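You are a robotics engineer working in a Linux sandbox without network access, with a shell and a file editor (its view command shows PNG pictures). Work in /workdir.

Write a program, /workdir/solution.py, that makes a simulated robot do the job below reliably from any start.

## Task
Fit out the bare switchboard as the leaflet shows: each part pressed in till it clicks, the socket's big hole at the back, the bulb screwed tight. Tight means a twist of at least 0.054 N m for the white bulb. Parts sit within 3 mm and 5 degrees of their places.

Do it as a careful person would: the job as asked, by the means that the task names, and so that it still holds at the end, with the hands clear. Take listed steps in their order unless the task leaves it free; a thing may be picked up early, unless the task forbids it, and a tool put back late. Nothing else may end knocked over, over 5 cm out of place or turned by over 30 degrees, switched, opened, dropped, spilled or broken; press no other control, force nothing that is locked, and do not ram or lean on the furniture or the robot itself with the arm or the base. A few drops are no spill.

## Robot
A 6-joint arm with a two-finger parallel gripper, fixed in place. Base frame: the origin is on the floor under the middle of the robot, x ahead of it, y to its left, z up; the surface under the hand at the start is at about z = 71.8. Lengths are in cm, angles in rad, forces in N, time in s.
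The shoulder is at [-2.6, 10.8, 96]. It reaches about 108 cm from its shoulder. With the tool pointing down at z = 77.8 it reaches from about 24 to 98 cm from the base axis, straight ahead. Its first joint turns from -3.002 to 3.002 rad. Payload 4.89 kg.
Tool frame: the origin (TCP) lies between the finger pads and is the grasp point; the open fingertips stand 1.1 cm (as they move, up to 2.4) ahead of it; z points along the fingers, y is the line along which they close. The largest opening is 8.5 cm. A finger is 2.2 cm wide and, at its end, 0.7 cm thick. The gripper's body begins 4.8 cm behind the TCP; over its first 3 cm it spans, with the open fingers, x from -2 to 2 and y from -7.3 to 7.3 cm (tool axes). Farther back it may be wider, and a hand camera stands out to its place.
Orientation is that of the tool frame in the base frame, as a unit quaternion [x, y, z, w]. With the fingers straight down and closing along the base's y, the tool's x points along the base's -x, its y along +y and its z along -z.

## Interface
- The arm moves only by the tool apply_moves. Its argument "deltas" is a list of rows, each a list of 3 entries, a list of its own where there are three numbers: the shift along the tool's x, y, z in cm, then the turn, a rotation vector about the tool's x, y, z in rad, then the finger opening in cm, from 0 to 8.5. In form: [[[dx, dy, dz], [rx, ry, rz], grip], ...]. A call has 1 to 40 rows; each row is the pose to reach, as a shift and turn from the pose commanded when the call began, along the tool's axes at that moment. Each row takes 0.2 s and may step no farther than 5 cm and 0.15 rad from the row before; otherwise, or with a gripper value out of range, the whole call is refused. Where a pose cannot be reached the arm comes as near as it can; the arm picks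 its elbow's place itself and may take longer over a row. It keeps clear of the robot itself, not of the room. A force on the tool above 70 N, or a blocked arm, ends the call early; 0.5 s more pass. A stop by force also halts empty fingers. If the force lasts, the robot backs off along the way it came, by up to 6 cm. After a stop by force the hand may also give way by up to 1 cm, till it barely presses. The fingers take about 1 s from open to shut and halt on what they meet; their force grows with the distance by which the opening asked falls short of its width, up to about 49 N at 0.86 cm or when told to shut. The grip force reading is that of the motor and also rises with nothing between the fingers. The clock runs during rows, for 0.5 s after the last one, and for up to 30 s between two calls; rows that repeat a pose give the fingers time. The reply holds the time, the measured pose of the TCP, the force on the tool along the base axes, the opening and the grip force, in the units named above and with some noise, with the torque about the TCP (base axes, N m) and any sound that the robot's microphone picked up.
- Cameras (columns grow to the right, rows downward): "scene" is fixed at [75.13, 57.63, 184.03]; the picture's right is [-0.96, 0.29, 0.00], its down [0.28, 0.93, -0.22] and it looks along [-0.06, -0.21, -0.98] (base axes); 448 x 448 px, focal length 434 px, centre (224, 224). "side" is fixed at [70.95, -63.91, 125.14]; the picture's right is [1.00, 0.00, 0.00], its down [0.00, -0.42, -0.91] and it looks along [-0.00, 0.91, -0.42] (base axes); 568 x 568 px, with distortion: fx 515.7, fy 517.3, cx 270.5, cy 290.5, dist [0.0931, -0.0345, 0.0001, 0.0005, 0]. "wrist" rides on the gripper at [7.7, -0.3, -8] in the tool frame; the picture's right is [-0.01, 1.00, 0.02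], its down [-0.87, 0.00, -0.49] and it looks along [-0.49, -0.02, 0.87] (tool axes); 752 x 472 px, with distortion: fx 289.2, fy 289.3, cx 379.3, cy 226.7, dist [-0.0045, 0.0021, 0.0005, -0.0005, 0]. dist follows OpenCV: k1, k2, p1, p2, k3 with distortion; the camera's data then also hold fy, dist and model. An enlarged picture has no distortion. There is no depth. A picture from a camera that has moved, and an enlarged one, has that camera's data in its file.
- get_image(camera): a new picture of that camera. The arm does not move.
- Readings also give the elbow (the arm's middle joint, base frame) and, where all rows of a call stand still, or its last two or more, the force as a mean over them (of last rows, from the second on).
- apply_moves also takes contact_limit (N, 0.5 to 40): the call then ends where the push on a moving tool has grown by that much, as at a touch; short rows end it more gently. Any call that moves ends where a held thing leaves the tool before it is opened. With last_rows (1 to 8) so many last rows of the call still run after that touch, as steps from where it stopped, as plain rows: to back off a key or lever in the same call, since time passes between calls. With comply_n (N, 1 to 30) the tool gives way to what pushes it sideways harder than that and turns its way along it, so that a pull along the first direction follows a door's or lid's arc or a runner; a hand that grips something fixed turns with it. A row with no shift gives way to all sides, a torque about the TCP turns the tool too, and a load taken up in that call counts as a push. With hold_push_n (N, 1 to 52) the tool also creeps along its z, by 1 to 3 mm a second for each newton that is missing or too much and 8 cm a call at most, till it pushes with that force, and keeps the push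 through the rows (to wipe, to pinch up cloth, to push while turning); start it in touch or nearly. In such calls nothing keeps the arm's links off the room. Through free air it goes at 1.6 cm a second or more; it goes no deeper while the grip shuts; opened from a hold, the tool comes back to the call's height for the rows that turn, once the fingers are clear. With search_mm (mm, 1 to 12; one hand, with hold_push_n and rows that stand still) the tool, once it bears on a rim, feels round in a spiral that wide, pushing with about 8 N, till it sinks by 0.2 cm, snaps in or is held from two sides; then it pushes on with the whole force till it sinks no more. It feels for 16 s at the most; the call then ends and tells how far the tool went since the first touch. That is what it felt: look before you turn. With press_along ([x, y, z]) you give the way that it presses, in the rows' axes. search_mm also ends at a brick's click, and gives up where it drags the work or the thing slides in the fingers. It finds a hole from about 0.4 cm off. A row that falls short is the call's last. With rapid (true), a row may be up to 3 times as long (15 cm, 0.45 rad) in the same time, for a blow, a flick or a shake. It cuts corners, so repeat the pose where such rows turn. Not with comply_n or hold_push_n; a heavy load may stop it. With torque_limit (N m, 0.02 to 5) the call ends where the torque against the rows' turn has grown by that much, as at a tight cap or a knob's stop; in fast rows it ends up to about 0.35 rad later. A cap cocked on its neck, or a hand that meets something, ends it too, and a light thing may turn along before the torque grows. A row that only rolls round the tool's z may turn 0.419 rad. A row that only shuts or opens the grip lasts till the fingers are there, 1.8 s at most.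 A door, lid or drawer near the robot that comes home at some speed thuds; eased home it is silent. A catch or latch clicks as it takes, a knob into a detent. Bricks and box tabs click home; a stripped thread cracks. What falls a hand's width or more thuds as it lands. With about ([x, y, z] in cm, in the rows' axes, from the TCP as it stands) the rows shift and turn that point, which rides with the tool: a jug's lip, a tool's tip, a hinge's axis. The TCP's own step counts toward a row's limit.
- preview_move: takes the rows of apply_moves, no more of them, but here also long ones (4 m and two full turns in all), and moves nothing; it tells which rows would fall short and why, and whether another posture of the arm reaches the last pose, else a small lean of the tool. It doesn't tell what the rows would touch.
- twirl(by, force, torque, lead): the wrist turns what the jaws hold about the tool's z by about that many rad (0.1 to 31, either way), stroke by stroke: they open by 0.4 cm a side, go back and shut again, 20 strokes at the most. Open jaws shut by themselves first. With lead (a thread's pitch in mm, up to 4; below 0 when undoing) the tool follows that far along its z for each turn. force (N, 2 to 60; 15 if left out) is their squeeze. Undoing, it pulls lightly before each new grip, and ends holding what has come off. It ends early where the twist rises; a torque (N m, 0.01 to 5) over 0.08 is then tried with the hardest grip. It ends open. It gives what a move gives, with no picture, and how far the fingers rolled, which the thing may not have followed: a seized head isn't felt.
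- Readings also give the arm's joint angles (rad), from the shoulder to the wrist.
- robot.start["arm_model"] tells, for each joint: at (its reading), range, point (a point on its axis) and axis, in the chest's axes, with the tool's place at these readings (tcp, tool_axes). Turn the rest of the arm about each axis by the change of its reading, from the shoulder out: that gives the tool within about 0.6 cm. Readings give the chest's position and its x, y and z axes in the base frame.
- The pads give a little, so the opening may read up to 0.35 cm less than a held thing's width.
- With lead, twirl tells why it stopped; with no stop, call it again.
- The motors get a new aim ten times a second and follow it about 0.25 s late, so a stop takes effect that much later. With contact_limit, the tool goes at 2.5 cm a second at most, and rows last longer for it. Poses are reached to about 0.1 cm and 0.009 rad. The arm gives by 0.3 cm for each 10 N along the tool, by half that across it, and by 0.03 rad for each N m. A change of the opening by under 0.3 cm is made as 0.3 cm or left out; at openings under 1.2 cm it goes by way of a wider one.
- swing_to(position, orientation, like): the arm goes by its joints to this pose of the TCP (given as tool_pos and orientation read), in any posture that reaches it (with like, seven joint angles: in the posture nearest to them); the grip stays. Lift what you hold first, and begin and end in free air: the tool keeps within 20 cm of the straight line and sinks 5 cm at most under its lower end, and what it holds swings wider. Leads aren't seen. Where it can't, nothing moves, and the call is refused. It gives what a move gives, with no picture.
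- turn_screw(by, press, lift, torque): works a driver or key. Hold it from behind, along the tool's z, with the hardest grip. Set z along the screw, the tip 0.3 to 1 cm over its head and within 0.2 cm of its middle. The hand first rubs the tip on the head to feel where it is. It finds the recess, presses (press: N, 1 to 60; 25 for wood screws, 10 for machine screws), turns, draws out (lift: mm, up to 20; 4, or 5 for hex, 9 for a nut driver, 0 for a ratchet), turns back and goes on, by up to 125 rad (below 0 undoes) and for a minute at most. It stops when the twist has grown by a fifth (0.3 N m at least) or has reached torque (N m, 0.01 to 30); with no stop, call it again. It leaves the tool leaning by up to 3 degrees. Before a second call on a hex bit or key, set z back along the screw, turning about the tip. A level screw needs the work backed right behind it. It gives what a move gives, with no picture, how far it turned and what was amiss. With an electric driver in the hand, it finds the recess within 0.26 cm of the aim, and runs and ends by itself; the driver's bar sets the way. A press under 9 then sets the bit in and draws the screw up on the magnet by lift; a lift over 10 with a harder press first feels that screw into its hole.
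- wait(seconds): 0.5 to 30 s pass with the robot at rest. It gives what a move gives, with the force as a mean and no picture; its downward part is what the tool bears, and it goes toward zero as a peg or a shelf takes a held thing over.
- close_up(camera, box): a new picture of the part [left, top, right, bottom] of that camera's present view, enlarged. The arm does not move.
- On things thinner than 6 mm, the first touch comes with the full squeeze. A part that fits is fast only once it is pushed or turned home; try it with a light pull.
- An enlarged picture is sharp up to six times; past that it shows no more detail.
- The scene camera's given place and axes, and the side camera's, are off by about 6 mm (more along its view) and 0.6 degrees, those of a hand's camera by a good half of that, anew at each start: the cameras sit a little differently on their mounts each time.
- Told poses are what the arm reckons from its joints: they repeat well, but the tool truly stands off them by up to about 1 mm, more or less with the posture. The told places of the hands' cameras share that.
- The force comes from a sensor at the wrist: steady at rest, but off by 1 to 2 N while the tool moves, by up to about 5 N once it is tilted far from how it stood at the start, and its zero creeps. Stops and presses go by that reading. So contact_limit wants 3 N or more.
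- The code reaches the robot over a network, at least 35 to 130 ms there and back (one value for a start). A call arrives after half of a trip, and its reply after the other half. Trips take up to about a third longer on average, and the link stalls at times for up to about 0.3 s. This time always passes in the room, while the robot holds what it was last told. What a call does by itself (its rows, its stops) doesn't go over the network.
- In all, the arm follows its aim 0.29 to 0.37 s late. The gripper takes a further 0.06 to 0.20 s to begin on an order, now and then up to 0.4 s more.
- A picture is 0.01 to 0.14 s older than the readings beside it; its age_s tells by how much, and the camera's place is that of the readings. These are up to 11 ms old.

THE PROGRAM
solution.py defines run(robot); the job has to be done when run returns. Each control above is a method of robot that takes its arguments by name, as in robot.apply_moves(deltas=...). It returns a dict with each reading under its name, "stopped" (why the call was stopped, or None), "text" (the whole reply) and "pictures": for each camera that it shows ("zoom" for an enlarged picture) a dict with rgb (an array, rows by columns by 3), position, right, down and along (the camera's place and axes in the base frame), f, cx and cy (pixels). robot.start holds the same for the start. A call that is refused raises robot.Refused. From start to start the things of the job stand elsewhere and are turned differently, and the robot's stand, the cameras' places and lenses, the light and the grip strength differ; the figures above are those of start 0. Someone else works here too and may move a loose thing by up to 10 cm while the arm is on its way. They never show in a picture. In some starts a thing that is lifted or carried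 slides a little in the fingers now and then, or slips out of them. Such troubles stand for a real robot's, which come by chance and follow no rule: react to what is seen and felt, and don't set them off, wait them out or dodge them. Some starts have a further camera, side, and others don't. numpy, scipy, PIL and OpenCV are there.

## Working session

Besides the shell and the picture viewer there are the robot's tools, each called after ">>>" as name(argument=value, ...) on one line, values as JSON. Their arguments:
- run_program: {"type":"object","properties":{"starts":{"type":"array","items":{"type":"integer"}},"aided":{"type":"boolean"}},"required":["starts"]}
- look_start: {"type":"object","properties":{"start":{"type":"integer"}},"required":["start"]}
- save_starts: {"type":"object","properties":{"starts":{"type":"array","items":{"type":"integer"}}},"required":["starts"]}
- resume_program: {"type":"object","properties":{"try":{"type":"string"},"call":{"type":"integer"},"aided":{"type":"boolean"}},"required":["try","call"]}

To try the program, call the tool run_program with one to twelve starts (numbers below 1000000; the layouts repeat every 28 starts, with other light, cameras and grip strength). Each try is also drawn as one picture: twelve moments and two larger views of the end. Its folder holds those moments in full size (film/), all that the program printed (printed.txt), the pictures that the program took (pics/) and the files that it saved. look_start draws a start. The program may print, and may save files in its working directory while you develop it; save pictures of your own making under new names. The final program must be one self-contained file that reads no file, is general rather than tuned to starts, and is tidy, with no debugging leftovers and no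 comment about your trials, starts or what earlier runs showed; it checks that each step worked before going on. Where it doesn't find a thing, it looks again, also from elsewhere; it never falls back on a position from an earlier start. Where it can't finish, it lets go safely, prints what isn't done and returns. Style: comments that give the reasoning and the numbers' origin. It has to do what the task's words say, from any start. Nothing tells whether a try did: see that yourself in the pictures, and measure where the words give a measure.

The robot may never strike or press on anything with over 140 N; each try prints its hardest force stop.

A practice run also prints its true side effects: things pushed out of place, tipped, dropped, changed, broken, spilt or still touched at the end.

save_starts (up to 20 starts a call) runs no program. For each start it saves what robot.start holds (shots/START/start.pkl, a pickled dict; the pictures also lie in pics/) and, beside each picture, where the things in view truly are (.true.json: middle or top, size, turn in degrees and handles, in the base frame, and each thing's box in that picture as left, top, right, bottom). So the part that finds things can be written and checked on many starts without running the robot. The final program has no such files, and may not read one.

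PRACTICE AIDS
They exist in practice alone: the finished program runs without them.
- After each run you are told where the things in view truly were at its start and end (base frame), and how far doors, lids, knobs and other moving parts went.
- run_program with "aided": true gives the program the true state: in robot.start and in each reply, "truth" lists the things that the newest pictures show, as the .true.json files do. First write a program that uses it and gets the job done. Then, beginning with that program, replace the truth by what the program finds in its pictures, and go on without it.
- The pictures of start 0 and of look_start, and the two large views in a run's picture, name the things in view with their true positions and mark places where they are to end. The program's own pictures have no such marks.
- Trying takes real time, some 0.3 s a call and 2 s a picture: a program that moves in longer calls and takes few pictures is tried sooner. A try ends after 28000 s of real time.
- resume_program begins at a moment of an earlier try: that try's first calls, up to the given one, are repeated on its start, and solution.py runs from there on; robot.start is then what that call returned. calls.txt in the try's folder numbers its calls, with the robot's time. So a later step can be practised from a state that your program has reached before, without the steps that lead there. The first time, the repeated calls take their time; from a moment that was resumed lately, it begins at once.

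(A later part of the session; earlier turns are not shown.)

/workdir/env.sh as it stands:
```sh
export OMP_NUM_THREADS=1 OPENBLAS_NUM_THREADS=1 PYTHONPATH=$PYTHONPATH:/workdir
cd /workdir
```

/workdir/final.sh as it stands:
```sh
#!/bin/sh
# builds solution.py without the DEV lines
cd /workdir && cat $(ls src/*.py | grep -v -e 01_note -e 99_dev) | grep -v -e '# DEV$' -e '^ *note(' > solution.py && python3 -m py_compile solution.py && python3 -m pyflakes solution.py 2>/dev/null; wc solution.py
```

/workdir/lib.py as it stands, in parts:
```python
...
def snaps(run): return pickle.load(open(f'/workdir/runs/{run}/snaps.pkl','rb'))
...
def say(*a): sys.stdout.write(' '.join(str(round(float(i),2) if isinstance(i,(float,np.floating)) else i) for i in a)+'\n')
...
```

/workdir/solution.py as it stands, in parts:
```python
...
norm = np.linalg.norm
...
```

>>> run_program(starts=[459,460,461,462,463,464,465,466,467,468,469,470])

```text
start 459: the program ran to its end; ended at 1065 s after 577 calls; force stops 0; side effects: none; picture: runs/038_start459/film.png
truly, at the start (base frame, cm): bare switchboard middle [77.8, 38.1, 73.6], turned -48.0 degrees; bulb holder middle [50.9, 72.0, 74.5], turned -158.0 degrees; three-pin module middle [55.6, 80.4, 73.7], turned -118.0 degrees; china fuse base middle [61.5, 52.2, 73.8], turned 123.0 degrees; pilot lamp middle [52.9, 53.6, 73.5], turned 126.0 degrees; white switch middle [44.0, 68.8, 73.9], turned 125.0 degrees; white switch middle [55.9, 47.2, 73.9], turned -16.0 degrees; fan regulator middle [51.3, 63.7, 74.1], turned -156.0 degrees; red switch middle [58.6, 57.8, 73.9], turned 144.0 degrees; china fuse carrier middle [59.2, 41.8, 72.9], turned -7.0 degrees; regulator knob middle [48.3, 56.9, 73.4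], turned -177.0 degrees; blue adaptor middle [60.1, 68.4, 74.2], turned -61.0 degrees; white bulb middle [69.5, 68.3, 73.5], turned -95.0 degrees
truly, at the end (base frame, cm): bare switchboard middle [77.8, 38.1, 73.6], turned -48.0 degrees; bulb holder middle [74.7, 46.4, 76.3], turned -170.0 degrees; three-pin module middle [85.8, 34.1, 75.7], turned -48.0 degrees; china fuse base middle [79.0, 41.8, 75.5], turned 132.0 degrees; pilot lamp middle [82.0, 38.4, 75.7], turned 120.0 degrees; white switch middle [68.4, 42.7, 75.7], turned 132.0 degrees; white switch middle [71.5, 39.2, 75.7], turned -48.0 degrees; fan regulator middle [75.9, 34.4, 75.9], turned 132.0 degrees; red switch middle [80.4, 29.3, 75.7], turned 132.0 degrees; china fuse carrier middle [79.0, 41.8, 77.4], turned 132.0 degrees; regulator knob middle [75.9, 34.4, 77.5], turned -9.0 degrees; blue adaptor middle [85.9, 34.2, 77.6], turned -48.0 degrees; white bulb middle [74.7, 46.4, 80.2], turned -124.0 degrees
truly, parts that move: matchbox tray slides from 0 (shut) to 37 (open) mm: 0 at the start, 0 to 0 on the way, 0 at the end
Trying again: stopped on the way: stopped in row 9: the held thing left the tool; the commanded pose is now the measured one.
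Looking for the knob.
Each part has clicked in, and the bulb is tight.

start 460: the program ran to its end; ended at 1013 s after 557 calls; force stops 0; side effects: none; picture: runs/038_start460/film.png
truly, at the start (base frame, cm): bare switchboard middle [70.7, 48.4, 73.4], turned -36.0 degrees; bulb holder middle [45.0, 73.9, 74.3], turned -55.0 degrees; three-pin module middle [44.7, 90.5, 73.5], turned 4.0 degrees; china fuse base middle [55.4, 66.9, 73.5], turned 31.0 degrees; pilot lamp middle [53.3, 54.4, 72.5], turned -91.0 degrees; white switch middle [33.0, 74.3, 73.7], turned -107.0 degrees; white switch middle [50.2, 58.9, 73.7], turned 163.0 degrees; fan regulator middle [34.7, 82.2, 73.9], turned 88.0 degrees; red switch middle [48.5, 68.9, 73.7], turned 149.0 degrees; china fuse carrier middle [39.1, 71.7, 73.4], turned 37.0 degrees; regulator knob middle [43.7, 63.7, 73.2], turned -149.0 degrees; blue adaptor middle [47.7, 81.1, 74.0], turned -40.0 degrees; white bulb middle [59.1, 71.2, 75.8], turned 142.0 degrees
truly, at the end (base frame, cm): bare switchboard middle [70.8, 48.4, 73.4], turned -36.0 degrees; bulb holder middle [66.0, 56.0, 76.0], turned -92.0 degrees; three-pin module middle [79.4, 46.3, 75.5], turned -36.0 degrees; china fuse base middle [71.2, 52.3, 75.3], turned -36.0 degrees; pilot lamp middle [74.8, 49.6, 75.4], turned -60.0 degrees; white switch middle [60.6, 51.0, 75.4], turned -36.0 degrees; white switch middle [64.4, 48.3, 75.4], turned 144.0 degrees; fan regulator middle [69.7, 44.4, 75.6], turned 144.0 degrees; red switch middle [75.2, 40.4, 75.4], turned 144.0 degrees; china fuse carrier middle [71.2, 52.3, 77.2], turned -35.0 degrees; regulator knob middle [69.7, 44.4, 77.3], turned -148.0 degrees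; blue adaptor middle [79.5, 46.4, 77.3], turned -36.0 degrees; white bulb middle [66.0, 56.0, 80.0], turned -108.0 degrees
Each part has clicked in, and the bulb is tight.

start 461: the program ran to its end; ended at 1062 s after 552 calls; force stops 0; side effects: none; picture: runs/038_start461/film.png
truly, at the start (base frame, cm): bare switchboard middle [75.0, 41.3, 74.3], turned -141.0 degrees; bulb holder middle [50.8, 72.1, 75.2], turned -11.0 degrees; three-pin module middle [56.0, 80.7, 74.6], turned 120.0 degrees; china fuse base middle [57.0, 59.5, 74.4], turned 100.0 degrees; pilot lamp middle [44.7, 55.3, 73.7], turned -156.0 degrees; white switch middle [39.4, 67.5, 74.6], turned -164.0 degrees; white switch middle [56.5, 46.3, 74.6], turned -89.0 degrees; fan regulator middle [55.3, 65.5, 74.8], turned -179.0 degrees; red switch middle [60.3, 54.5, 74.6], turned 122.0 degrees; china fuse carrier middle [65.1, 63.6, 74.7], turned 124.0 degrees; regulator knob middle [44.3, 61.0, 74.0], turned -177.0 degrees; blue adaptor middle [60.4, 70.8, 74.9], turned -53.0 degrees; white bulb middle [69.6, 56.8, 76.9], turned 93.0 degrees
truly, at the end (base frame, cm): bare switchboard middle [74.3, 40.7, 74.3], turned -141.0 degrees; bulb holder middle [83.8, 43.6, 77.2], turned -32.0 degrees; three-pin module middle [69.4, 32.1, 76.6], turned -141.0 degrees; china fuse base middle [78.3, 39.2, 76.4], turned 39.0 degrees; pilot lamp middle [74.4, 36.1, 76.5], turned -10.0 degrees; white switch middle [76.0, 47.6, 76.5], turned 39.0 degrees; white switch middle [80.0, 50.8, 76.5], turned -141.0 degrees; fan regulator middle [70.3, 43.1, 76.8], turned 129.0 degrees; red switch middle [64.4, 38.4, 76.5], turned 39.0 degrees; china fuse carrier middle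 [78.3, 39.2, 78.4], turned 38.0 degrees; regulator knob middle [70.3, 43.1, 78.6], turned 172.0 degrees; blue adaptor middle [69.5, 32.0, 78.6], turned -142.0 degrees; white bulb middle [83.8, 43.6, 81.6], turned -23.0 degrees
truly, parts that move: brass gas spindle turns from 0 (shut) to 160 (open) degrees: 0 at the start, 0 to 0 on the way, 0 at the end; matchbox tray slides from 0 (shut) to 37 (open) mm: 0 at the start, 0 to 0 on the way, 0 at the end; plus key slides from 0 (shut) to 2 (open) mm: -0 at the start, -0 to -0 on the way, -0 at the end; power key slides from 0 (shut) to 2 (open) mm: -0 at the start, -0 to -0 on the way, -0 at the end
Trying again: the regulator has slipped out of the fingers.
Looking for the regulator.
Trying again: stopped on the way: stopped in row 10: the held thing left the tool; the commanded pose is now the measured one.
Looking for the knob.
Each part has clicked in, and the bulb is tight.

start 462: the program ran to its end; ended at 940 s after 490 calls; force stops 0; side effects: none; picture: runs/038_start462/film.png
truly, at the start (base frame, cm): bare switchboard middle [65.0, 46.6, 74.7], turned -39.0 degrees; bulb holder middle [29.6, 73.6, 75.5], turned 29.0 degrees; three-pin module middle [38.4, 83.6, 75.0], turned -175.0 degrees; china fuse base middle [41.8, 63.8, 74.8], turned 115.0 degrees; pilot lamp middle [36.5, 56.8, 74.5], turned -131.0 degrees; white switch middle [22.5, 66.3, 74.5], turned -52.0 degrees; white switch middle [43.0, 47.6, 74.6], turned 119.0 degrees; fan regulator middle [28.3, 79.4, 74.8], turned -48.0 degrees; red switch middle [44.3, 58.8, 74.9], turned 91.0 degrees; china fuse carrier middle [48.2, 69.7, 75.1], turned 137.0 degrees; regulator knob middle [33.2, 63.5, 74.4],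 turned -24.0 degrees; blue adaptor middle [36.2, 73.3, 75.3], turned 20.0 degrees; white bulb middle [53.6, 64.5, 77.1], turned -23.0 degrees; fittings board middle [40.5, 67.3, 73.5], turned -43.0 degrees
truly, at the end (base frame, cm): bare switchboard middle [65.0, 46.6, 74.7], turned -39.0 degrees; bulb holder middle [60.5, 54.6, 77.3], turned -5.0 degrees; three-pin module middle [73.8, 44.0, 76.8], turned -38.0 degrees; china fuse base middle [65.6, 50.6, 76.6], turned 141.0 degrees; pilot lamp middle [69.2, 47.7, 76.7], turned -124.0 degrees; white switch middle [54.7, 49.8, 76.7], turned -38.0 degrees; white switch middle [58.5, 46.8, 76.7], turned 141.0 degrees; fan regulator middle [63.7, 42.6, 76.9], turned -128.0 degrees; red switch middle [69.2, 38.2, 76.7], turned 141.0 degrees; china fuse carrier middle [65.6, 50.6, 78.5], turned 142.0 degrees; regulator knob middle [63.7, 42.6, 78.6], turned -93.0 degrees; blue adaptor middle [73.9, 44.1, 78.7], turned -38.0 degrees; white bulb middle [60.5, 54.6, 81.4], turned -139.0 degrees; fittings board middle [40.5, 67.3, 73.5], turned -43.0 degrees
truly, parts that move: matchbox tray slides from 0 (shut) to 37 (open) mm: 0 at the start, 0 to 0 on the way, 0 at the end; brass gas spindle turns from 0 (shut) to 160 (open) degrees: 0 at the start, 0 to 0 on the way, 0 at the end; minus key slides from 0 (shut) to 2 (open) mm: -0 at the start, -0 to -0 on the way, -0 at the end
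Trying again: the bulb holder is no longer where it was.
Looking for the bulb holder.
Each part has clicked in, and the bulb is tight.

start 463: the program ran to its end; ended at 882 s after 503 calls; force stops 0; side effects: none; picture: runs/038_start463/film.png
truly, at the start (base frame, cm): bare switchboard middle [79.0, 43.3, 73.8], turned -35.0 degrees; bulb holder middle [53.9, 78.3, 74.6], turned -161.0 degrees; three-pin module middle [56.2, 66.4, 74.1], turned -43.0 degrees; china fuse base middle [61.4, 62.7, 73.9], turned -15.0 degrees; pilot lamp middle [53.7, 51.8, 72.9], turned -47.0 degrees; white switch middle [45.4, 64.3, 74.0], turned 83.0 degrees; white switch middle [58.8, 47.3, 73.3], turned -28.0 degrees; fan regulator middle [41.9, 73.0, 73.5], turned -125.0 degrees; red switch middle [68.3, 58.5, 74.0], turned 160.0 degrees; china fuse carrier middle [66.6, 68.3, 74.2], turned 141.0 degrees; regulator knob middle [49.6, 68.8, 73.6], turned 15.0 degrees; blue adaptor middle [60.9, 73.1, 74.4], turned -36.0 degrees; white bulb middle [72.0, 63.8, 76.0], turned -175.0 degrees
truly, at the end (base frame, cm): bare switchboard middle [78.2, 43.1, 73.8], turned -35.0 degrees; bulb holder middle [73.6, 50.3, 76.3], turned 148.0 degrees; three-pin module middle [86.5, 41.1, 75.8], turned -35.0 degrees; china fuse base middle [78.6, 46.8, 75.6], turned -35.0 degrees; pilot lamp middle [82.1, 44.3, 75.7], turned -12.0 degrees; white switch middle [68.5, 45.5, 75.7], turned 145.0 degrees; white switch middle [72.1, 42.9, 75.7], turned -35.0 degrees; fan regulator middle [77.2, 39.3, 75.9], turned -35.0 degrees; red switch middle [82.6, 35.5, 75.7], turned 145.0 degrees; china fuse carrier middle [78.6, 46.8, 77.4], turned 145.0 degrees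; regulator knob middle [77.2, 39.3, 77.5], turned -36.0 degrees; blue adaptor middle [86.6, 41.3, 77.5], turned -35.0 degrees; white bulb middle [73.6, 50.3, 80.1], turned -42.0 degrees
truly, parts that move: matchbox tray slides from 0 (shut) to 34 (open) mm: 0 at the start, 0 to 0 on the way, 0 at the end
Each part has clicked in, and the bulb is tight.

start 464: the program ran to its end; ended at 908 s after 501 calls; force stops 1, the hardest at 70 N; side effects: none; picture: runs/038_start464/film.png
truly, at the start (base frame, cm): bare switchboard middle [77.6, 44.5, 73.5], turned -35.0 degrees; bulb holder middle [42.4, 68.6, 74.3], turned 132.0 degrees; three-pin module middle [43.8, 50.4, 73.6], turned 143.0 degrees; china fuse base middle [42.9, 76.6, 73.2], turned 4.0 degrees; pilot lamp middle [66.4, 62.5, 72.7], turned -30.0 degrees; white switch middle [33.7, 62.3, 73.8], turned 140.0 degrees; white switch middle [50.9, 50.6, 73.8], turned 4.0 degrees; fan regulator middle [47.2, 62.7, 74.0], turned -90.0 degrees; red switch middle [56.6, 50.2, 73.8], turned -69.0 degrees; china fuse carrier middle [57.3, 61.9, 73.9], turned 135.0 degrees; regulator knob middle [52.4, 57.7, 73.3], turned -123.0 degrees; blue adaptor middle [56.3, 71.3, 73.4], turned -131.0 degrees; white bulb middle [62.2, 57.0, 75.8], turned -161.0 degrees; fittings board middle [50.1, 60.0, 72.5], turned -45.0 degrees
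truly, at the end (base frame, cm): bare switchboard middle [77.6, 44.6, 73.5], turned -35.0 degrees; bulb holder middle [72.9, 51.7, 76.1], turned 109.0 degrees; three-pin module middle [85.8, 42.7, 75.5], turned -35.0 degrees; china fuse base middle [77.9, 48.3, 75.3], turned -35.0 degrees; pilot lamp middle [81.3, 45.8, 75.4], turned 17.0 degrees; white switch middle [71.5, 44.3, 75.5], turned 145.0 degrees; white switch middle [67.9, 46.8, 75.5], turned -34.0 degrees; fan regulator middle [76.6, 40.8, 75.7], turned -35.0 degrees; red switch middle [82.0, 37.1, 75.5], turned -35.0 degrees; china fuse carrier middle [77.9, 48.3, 77.1], turned 145.0 degrees; regulator knob middle [76.6, 40.8, 77.2], turned -97.0 degrees; blue adaptor middle [85.9, 42.9, 77.3], turned -35.0 degrees; white bulb middle [72.9, 51.7, 79.9], turned -17.0 degrees; fittings board middle [50.1, 60.0, 72.5], turned -45.0 degrees
truly, parts that move: power key slides from 0 (shut) to 2 (open) mm: -0 at the start, -0 to -0 on the way, -0 at the end; matchbox tray slides from 0 (shut) to 38 (open) mm: 0 at the start, 0 to 0 on the way, 0 at the end; minus key slides from 0 (shut) to 2 (open) mm: -0 at the start, -0 to -0 on the way, -0 at the end
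Each part has clicked in, and the bulb is tight.

start 465: the program ran to its end; ended at 1003 s after 542 calls; force stops 0; side effects: none; picture: runs/038_start465/film.png
truly, at the start (base frame, cm): bare switchboard middle [79.7, 25.9, 73.8], turned -44.0 degrees; bulb holder middle [42.1, 57.3, 74.6], turned -108.0 degrees; three-pin module middle [46.9, 64.7, 73.9], turned 0.0 degrees; china fuse base middle [58.1, 47.6, 73.9], turned 53.0 degrees; pilot lamp middle [50.6, 39.6, 73.6], turned -102.0 degrees; white switch middle [36.2, 54.7, 73.8], turned -91.0 degrees; white switch middle [53.4, 39.9, 74.0], turned -173.0 degrees; fan regulator middle [50.1, 53.8, 74.2], turned -73.0 degrees; red switch middle [59.7, 39.1, 74.0], turned 127.0 degrees; china fuse carrier middle [61.5, 52.4, 74.2], turned 131.0 degrees; regulator knob middle [44.8, 49.2, 73.6], turned -8.0 degrees; blue adaptor middle [56.7, 58.1, 74.3], turned -49.0 degrees; white bulb middle [80.0, 51.5, 73.7], turned 149.0 degrees
truly, at the end (base frame, cm): bare switchboard middle [79.7, 25.9, 73.8], turned -44.0 degrees; bulb holder middle [76.3, 33.7, 76.3], turned -168.0 degrees; three-pin module middle [87.6, 22.7, 75.7], turned -44.0 degrees; china fuse base middle [80.6, 29.5, 75.6], turned 136.0 degrees; pilot lamp middle [83.7, 26.5, 75.7], turned -108.0 degrees; white switch middle [73.7, 26.6, 75.7], turned -44.0 degrees; white switch middle [70.5, 29.7, 75.7], turned 136.0 degrees; fan regulator middle [78.1, 22.3, 75.9], turned -134.0 degrees; red switch middle [82.8, 17.8, 75.7], turned 136.0 degrees; china fuse carrier middle [80.6, 29.5, 77.3], turned 136.0 degrees; regulator knob middle [78.1, 22.3, 77.5], turned -52.0 degrees; blue adaptor middle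 [87.7, 22.8, 77.5], turned -45.0 degrees; white bulb middle [76.3, 33.7, 80.0], turned 137.0 degrees; fittings board middle [54.1, 51.0, 72.7], turned -49.0 degrees
truly, parts that move: black gas knob turns from 0 (shut) to 160 (open) degrees: 0 at the start, 0 to 0 on the way, 0 at the end
Each part has clicked in, and the bulb is tight.

start 466: the program ran to its end; ended at 987 s after 538 calls; force stops 0; side effects: none; picture: runs/038_start466/film.png
truly, at the start (base frame, cm): bare switchboard middle [84.2, 32.8, 73.1], turned -60.0 degrees; bulb holder middle [60.0, 59.0, 74.0], turned -47.0 degrees; three-pin module middle [61.6, 71.9, 73.4], turned 157.0 degrees; china fuse base middle [67.5, 44.6, 73.2], turned 27.0 degrees; pilot lamp middle [52.5, 46.9, 72.4], turned -138.0 degrees; white switch middle [48.2, 64.6, 73.4], turned 144.0 degrees; white switch middle [63.5, 40.3, 73.4], turned 114.0 degrees; fan regulator middle [55.0, 64.8, 73.6], turned 118.0 degrees; red switch middle [63.0, 54.1, 73.4], turned 141.0 degrees; china fuse carrier middle [46.5, 60.6, 73.1], turned 48.0 degrees; regulator knob middle [50.2, 54.9, 72.9], turned -82.0 degrees; blue adaptor middle [55.8, 52.5, 73.7], turned 89.0 degrees; white bulb middle [73.4, 50.9, 75.6], turned -1.0 degrees; fittings board middle [60.7, 56.0, 72.0], turned -53.0 degrees
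truly, at the end (base frame, cm): bare switchboard middle [84.2, 32.8, 73.1], turned -60.0 degrees; bulb holder middle [82.8, 42.0, 75.8], turned -129.0 degrees; three-pin module middle [91.5, 27.1, 75.3], turned -60.0 degrees; china fuse base middle [86.2, 36.4, 75.0], turned -60.0 degrees; pilot lamp middle [88.5, 32.3, 75.2], turned -147.0 degrees; white switch middle [75.5, 39.5, 75.2], turned 120.0 degrees; white switch middle [78.0, 35.3, 75.2], turned 120.0 degrees; fan regulator middle [81.5, 29.5, 75.4], turned 31.0 degrees; red switch middle [85.1, 23.3, 75.2], turned 120.0 degrees; china fuse carrier middle [86.2, 36.4, 77.0], turned -60.0 degrees; regulator knob middle [81.5, 29.5, 77.1], turned -97.0 degrees; blue adaptor middle [91.7, 27.2, 77.2], turned -59.0 degrees; white bulb middle [82.8, 42.0, 80.0], turned 42.0 degrees
truly, parts that move: power key slides from 0 (shut) to 2 (open) mm: -0 at the start, -0 to -0 on the way, -0 at the end; matchbox tray slides from 0 (shut) to 37 (open) mm: 0 at the start, 0 to 0 on the way, 0 at the end; minus key slides from 0 (shut) to 2 (open) mm: -0 at the start, -0 to -0 on the way, -0 at the end
Each part has clicked in, and the bulb is tight.

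start 467: the program ran to its end; ended at 895 s after 516 calls; force stops 0; side effects: none; picture: runs/038_start467/film.png
truly, at the start (base frame, cm): bare switchboard middle [63.7, 45.3, 73.4], turned -34.0 degrees; bulb holder middle [38.4, 70.8, 74.3], turned -79.0 degrees; three-pin module middle [36.1, 88.9, 73.4], turned -177.0 degrees; china fuse base middle [45.0, 65.2, 73.5], turned 160.0 degrees; pilot lamp middle [32.9, 65.7, 73.2], turned 34.0 degrees; white switch middle [25.6, 68.8, 73.7], turned -107.0 degrees; white switch middle [46.4, 54.5, 73.7], turned -55.0 degrees; fan regulator middle [29.2, 75.3, 73.9], turned -28.0 degrees; red switch middle [50.7, 60.9, 73.7], turned -110.0 degrees; china fuse carrier middle [48.1, 71.8, 73.8], turned 141.0 degrees; regulator knob middle [33.7, 61.9, 73.1], turned -129.0 degrees; blue adaptor middle [44.2, 82.7, 73.2], turned -60.0 degrees; white bulb middle [54.1, 67.0, 75.8], turned -91.0 degrees
truly, at the end (base frame, cm): bare switchboard middle [63.8, 45.3, 73.4], turned -34.0 degrees; bulb holder middle [58.5, 53.1, 76.1], turned -68.0 degrees; three-pin module middle [72.9, 43.3, 75.5], turned -34.0 degrees; china fuse base middle [64.0, 49.4, 75.3], turned 146.0 degrees; pilot lamp middle [67.9, 46.7, 75.5], turned 65.0 degrees; white switch middle [53.0, 47.7, 75.5], turned -34.0 degrees; white switch middle [57.1, 44.9, 75.5], turned -34.0 degrees; fan regulator middle [62.7, 41.1, 75.7], turned -124.0 degrees; red switch middle [68.6, 37.1, 75.5], turned 146.0 degrees; china fuse carrier middle [64.0, 49.4, 77.3], turned 146.0 degrees; regulator knob middle [62.7, 41.1, 77.4], turned -133.0 degrees; blue adaptor middle [73.0, 43.5, 77.5], turned -34.0 degrees; white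 bulb middle [58.5, 53.1, 80.3], turned 33.0 degrees
truly, parts that move: black gas knob turns from 0 (shut) to 160 (open) degrees: 0 at the start, 0 to 0 on the way, 0 at the end; matchbox tray slides from 0 (shut) to 38 (open) mm: 0 at the start, 0 to 0 on the way, 0 at the end; brass gas spindle turns from 0 (shut) to 160 (open) degrees: 0 at the start, 0 to 0 on the way, 0 at the end
Each part has clicked in, and the bulb is tight.

start 468: the program ran to its end; ended at 973 s after 569 calls; force stops 0; side effects: none; picture: runs/038_start468/film.png
truly, at the start (base frame, cm): bare switchboard middle [76.8, 50.5, 73.3], turned -45.0 degrees; bulb holder middle [49.2, 73.2, 74.1], turned -152.0 degrees; three-pin module middle [52.5, 87.0, 72.8], turned -158.0 degrees; china fuse base middle [60.3, 62.1, 73.4], turned 121.0 degrees; pilot lamp middle [33.9, 75.6, 72.4], turned -76.0 degrees; white switch middle [38.9, 68.5, 73.5], turned 77.0 degrees; white switch middle [56.9, 53.6, 73.5], turned 168.0 degrees; fan regulator middle [40.4, 82.2, 73.0], turned 41.0 degrees; red switch middle [50.7, 65.7, 73.5], turned 142.0 degrees; china fuse carrier middle [59.6, 71.0, 73.7], turned 138.0 degrees; regulator knob middle [40.7, 64.4, 72.8], turned -141.0 degrees; blue adaptor middle [54.1, 76.2, 73.9], turned -42.0 degrees; white bulb middle [66.6, 71.0, 73.7], turned 85.0 degrees
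truly, at the end (base frame, cm): bare switchboard middle [70.6, 43.2, 73.3], turned -45.0 degrees; bulb holder middle [67.2, 51.1, 75.8], turned -166.0 degrees; three-pin module middle [78.5, 39.8, 75.3], turned -45.0 degrees; china fuse base middle [71.5, 46.8, 75.1], turned 135.0 degrees; pilot lamp middle [74.6, 43.7, 75.2], turned -147.0 degrees; white switch middle [61.2, 47.2, 75.2], turned 135.0 degrees; white switch middle [64.4, 44.0, 75.2], turned 135.0 degrees; fan regulator middle [68.9, 39.5, 75.4], turned -45.0 degrees; red switch middle [73.5, 34.8, 75.2], turned 135.0 degrees; china fuse carrier middle [71.5, 46.8, 76.9], turned 135.0 degrees; regulator knob middle [68.9, 39.5, 77.0], turned -179.0 degrees; blue adaptor middle [78.6, 39.9, 77.1], turned -45.0 degrees; white bulb middle [67.2, 51.1, 79.7], turned -39.0 degrees
truly, parts that move: matchbox tray slides from 0 (shut) to 36 (open) mm: 0 at the start, 0 to 0 on the way, 0 at the end
Each part has clicked in, and the bulb is tight.

start 469: the program ran to its end; ended at 840 s after 480 calls; force stops 0; side effects: none; picture: runs/038_start469/film.png
truly, at the start (base frame, cm): bare switchboard middle [89.9, 35.4, 73.8], turned -54.0 degrees; bulb holder middle [63.5, 62.7, 74.7], turned 103.0 degrees; three-pin module middle [55.5, 56.0, 74.1], turned -68.0 degrees; china fuse base middle [65.3, 54.6, 73.9], turned -157.0 degrees; pilot lamp middle [58.3, 50.6, 74.0], turned 83.0 degrees; white switch middle [52.0, 65.2, 74.0], turned -109.0 degrees; white switch middle [67.2, 44.7, 74.0], turned 63.0 degrees; fan regulator middle [64.2, 74.5, 74.3], turned -109.0 degrees; red switch middle [72.0, 51.9, 74.0], turned -14.0 degrees; china fuse carrier middle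 [73.4, 60.8, 74.2], turned 127.0 degrees; regulator knob middle [48.4, 62.1, 73.5], turned -21.0 degrees; blue adaptor middle [56.2, 71.5, 74.4], turned -158.0 degrees; white bulb middle [78.2, 54.4, 76.3], turned -140.0 degrees
truly, at the end (base frame, cm): bare switchboard middle [89.6, 35.6, 73.8], turned -52.0 degrees; bulb holder middle [86.9, 45.0, 76.6], turned 105.0 degrees; three-pin module middle [98.0, 30.7, 76.0], turned -52.0 degrees; china fuse base middle [91.2, 39.6, 75.8], turned 128.0 degrees; pilot lamp middle [94.2, 35.7, 76.0], turned 91.0 degrees; white switch middle [79.7, 41.4, 76.0], turned -52.0 degrees; white switch middle [82.8, 37.4, 76.0], turned 128.0 degrees; fan regulator middle [87.2, 31.7, 76.2], turned -143.0 degrees; red switch middle [91.8, 25.8, 76.0], turned -52.0 degrees; china fuse carrier middle [91.2, 39.5, 77.9], turned 128.0 degrees; regulator knob middle [87.2, 31.7, 78.0], turned -59.0 degrees; blue adaptor middle [98.2, 30.8, 78.1], turned -52.0 degrees; white bulb middle [86.9, 45.0, 81.0], turned 22.0 degrees
truly, parts that move: matchbox tray slides from 0 (shut) to 34 (open) mm: 0 at the start, 0 to 0 on the way, 0 at the end
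Each part has clicked in, and the bulb is tight.

start 470: the program ran to its end; ended at 974 s after 535 calls; force stops 0; side effects: none; picture: runs/038_start470/film.png
truly, at the start (base frame, cm): bare switchboard middle [79.1, 40.6, 73.1], turned -42.0 degrees; bulb holder middle [52.6, 70.3, 73.9], turned 51.0 degrees; three-pin module middle [54.4, 85.0, 72.6], turned 74.0 degrees; china fuse base middle [63.4, 59.9, 73.2], turned 29.0 degrees; pilot lamp middle [65.7, 53.6, 72.1], turned -121.0 degrees; white switch middle [41.4, 67.0, 73.3], turned 42.0 degrees; white switch middle [58.7, 56.3, 73.3], turned -134.0 degrees; fan regulator middle [46.4, 71.1, 73.5], turned 87.0 degrees; red switch middle [57.6, 63.8, 73.3], turned 102.0 degrees; china fuse carrier middle [62.4, 70.6, 73.4], turned 144.0 degrees; regulator knob middle [45.2, 61.9, 72.8], turned 79.0 degrees; blue adaptor middle [56.1, 75.3, 73.6], turned -40.0 degrees; white bulb middle [68.3, 66.3, 75.4], turned 38.0 degrees
truly, at the end (base frame, cm): bare switchboard middle [79.1, 40.6, 73.1], turned -42.0 degrees; bulb holder middle [75.2, 48.6, 75.6], turned 24.0 degrees; three-pin module middle [87.4, 37.5, 75.1], turned -42.0 degrees; china fuse base middle [79.9, 44.4, 74.9], turned -42.0 degrees; pilot lamp middle [83.2, 41.4, 75.1], turned 146.0 degrees; white switch middle [72.7, 41.1, 75.1], turned -42.0 degrees; white switch middle [69.3, 44.3, 75.1], turned -43.0 degrees; fan regulator middle [77.6, 36.8, 75.3], turned 138.0 degrees; red switch middle [82.6, 32.2, 75.1], turned -42.0 degrees; china fuse carrier middle [79.9, 44.4, 76.8], turned 138.0 degrees; regulator knob middle [77.6, 36.8, 76.9], turned 67.0 degrees; blue adaptor middle [87.5,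 37.7, 77.0], turned -42.0 degrees; white bulb middle [75.2, 48.6, 79.6], turned 124.0 degrees
truly, parts that move: matchbox tray slides from 0 (shut) to 35 (open) mm: 0 at the start, 0 to 0 on the way, 0 at the end
Trying again: the fuse base has slipped out of the fingers.
Looking for the fuse base.
Each part has clicked in, and the bulb is tight.
```

```bash
cd /workdir && . ./env.sh; python3 audit.py 038; python3 - <<'E'
from lib import *
for run in ('038_start468',):
    S=snaps(run); last=None
    for c,d in S.items():
        if d.get('board') is not None:
            p=d['board'][:2,3]
            if last is None or norm(p-last)>1: say(run,c,p,'slid',d['slid'])
            last=p
E
./final.sh; cp solution.py sol_final3.py; python3 lint.py; python3 arity.py | grep -v "np\."; awk 'length>120' solution.py; grep -n -i -E "DEV|note\(|open\(|pickle|trial|run [0-9]|start [0-9]" solution.py
```

```text
038_start459 snaps 111111111110 F 36 search 000000000000 off [0.04 0.03 0.1 ] minsc 0.73 twirl ['7.96T', '0.02T'] [] cpu 169.97
038_start460 snaps 111111111110 F 36 search 000000001000 off [0.04 0.05 0.08] minsc 0.68 twirl ['10.0?', '0.68T', '0.02T'] [] cpu 145.02
038_start461 snaps 111111111110 F 36 search 100100100000 off [0.03 0.04 0.08] minsc 0.85 twirl ['7.91T', '0.0T'] [] cpu 198.33
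038_start462 snaps 111111111110 F 45 search 000100000010 off [0.03 0.02 0.11] minsc 0.62 twirl ['7.94T', '0.02T'] [] cpu 166.23
038_start463 snaps 111111111110 F 36 search 000000000000 off [0.04 0.04 0.09] minsc 0.72 twirl ['10.0?', '0.51T', '0.0T'] [] cpu 113.02
038_start464 snaps 111111111110 F 32 search 000001000000 off [0.03 0.04 0.1 ] minsc 0.83 twirl ['9.2T', '0.02T'] [] cpu 124.01
038_start465 snaps 111111111110 F 40 search 000001000100 off [0.02 0.03 0.08] minsc 0.69 twirl ['10.0?', '0.68T', '0.02T'] [] cpu 148.92
038_start466 snaps 111111111110 F 36 search 000000000000 off [0.01 0.04 0.06] minsc 0.73 twirl ['10.0?', '1.06T', '0.0T'] [] cpu 143.93
038_start467 snaps 111111111110 F 40 search 001000110000 off [0.02 0.02 0.1 ] minsc 0.66 twirl ['10.0?', '0.68T', '0.02T'] [] cpu 136.96
038_start468 snaps 111111111110 F 36 search 000000000000 off [0.01 0.03 0.12] minsc 0.65 twirl ['10.0?', '0.52T', '0.02T'] [] cpu 137.99
038_start469 snaps 111111111110 F 40 search 000000000000 off [0.03 0.02 0.18] minsc 0.79 twirl ['9.23T', '0.02T'] [] cpu 98.87
038_start470 snaps 111111111110 F 32 search 001000010000 off [0.01 0.03 0.13] minsc 0.78 twirl ['10.0?', '0.31T', '0.0T'] [] cpu 141.88
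038_start468 3 [74.56 52.88] slid [0. 0. 0.]
038_start468 8 [76.52 50.95] slid [0. 0. 0.]
038_start468 26 [70.21 43.61] slid [0. 0. 0.]
  2294  15470 123697 solution.py
unused ['_', 'run']
unknown attrs ['Refused', '_replace', 'close_up', 'cost', 'equations', 'frame', 'get_image', 'grasp', 'max_bound', 'min_bound', 'neighbors', 'points', 'simplices', 'slack', 'start', 'volume', 'x']
```

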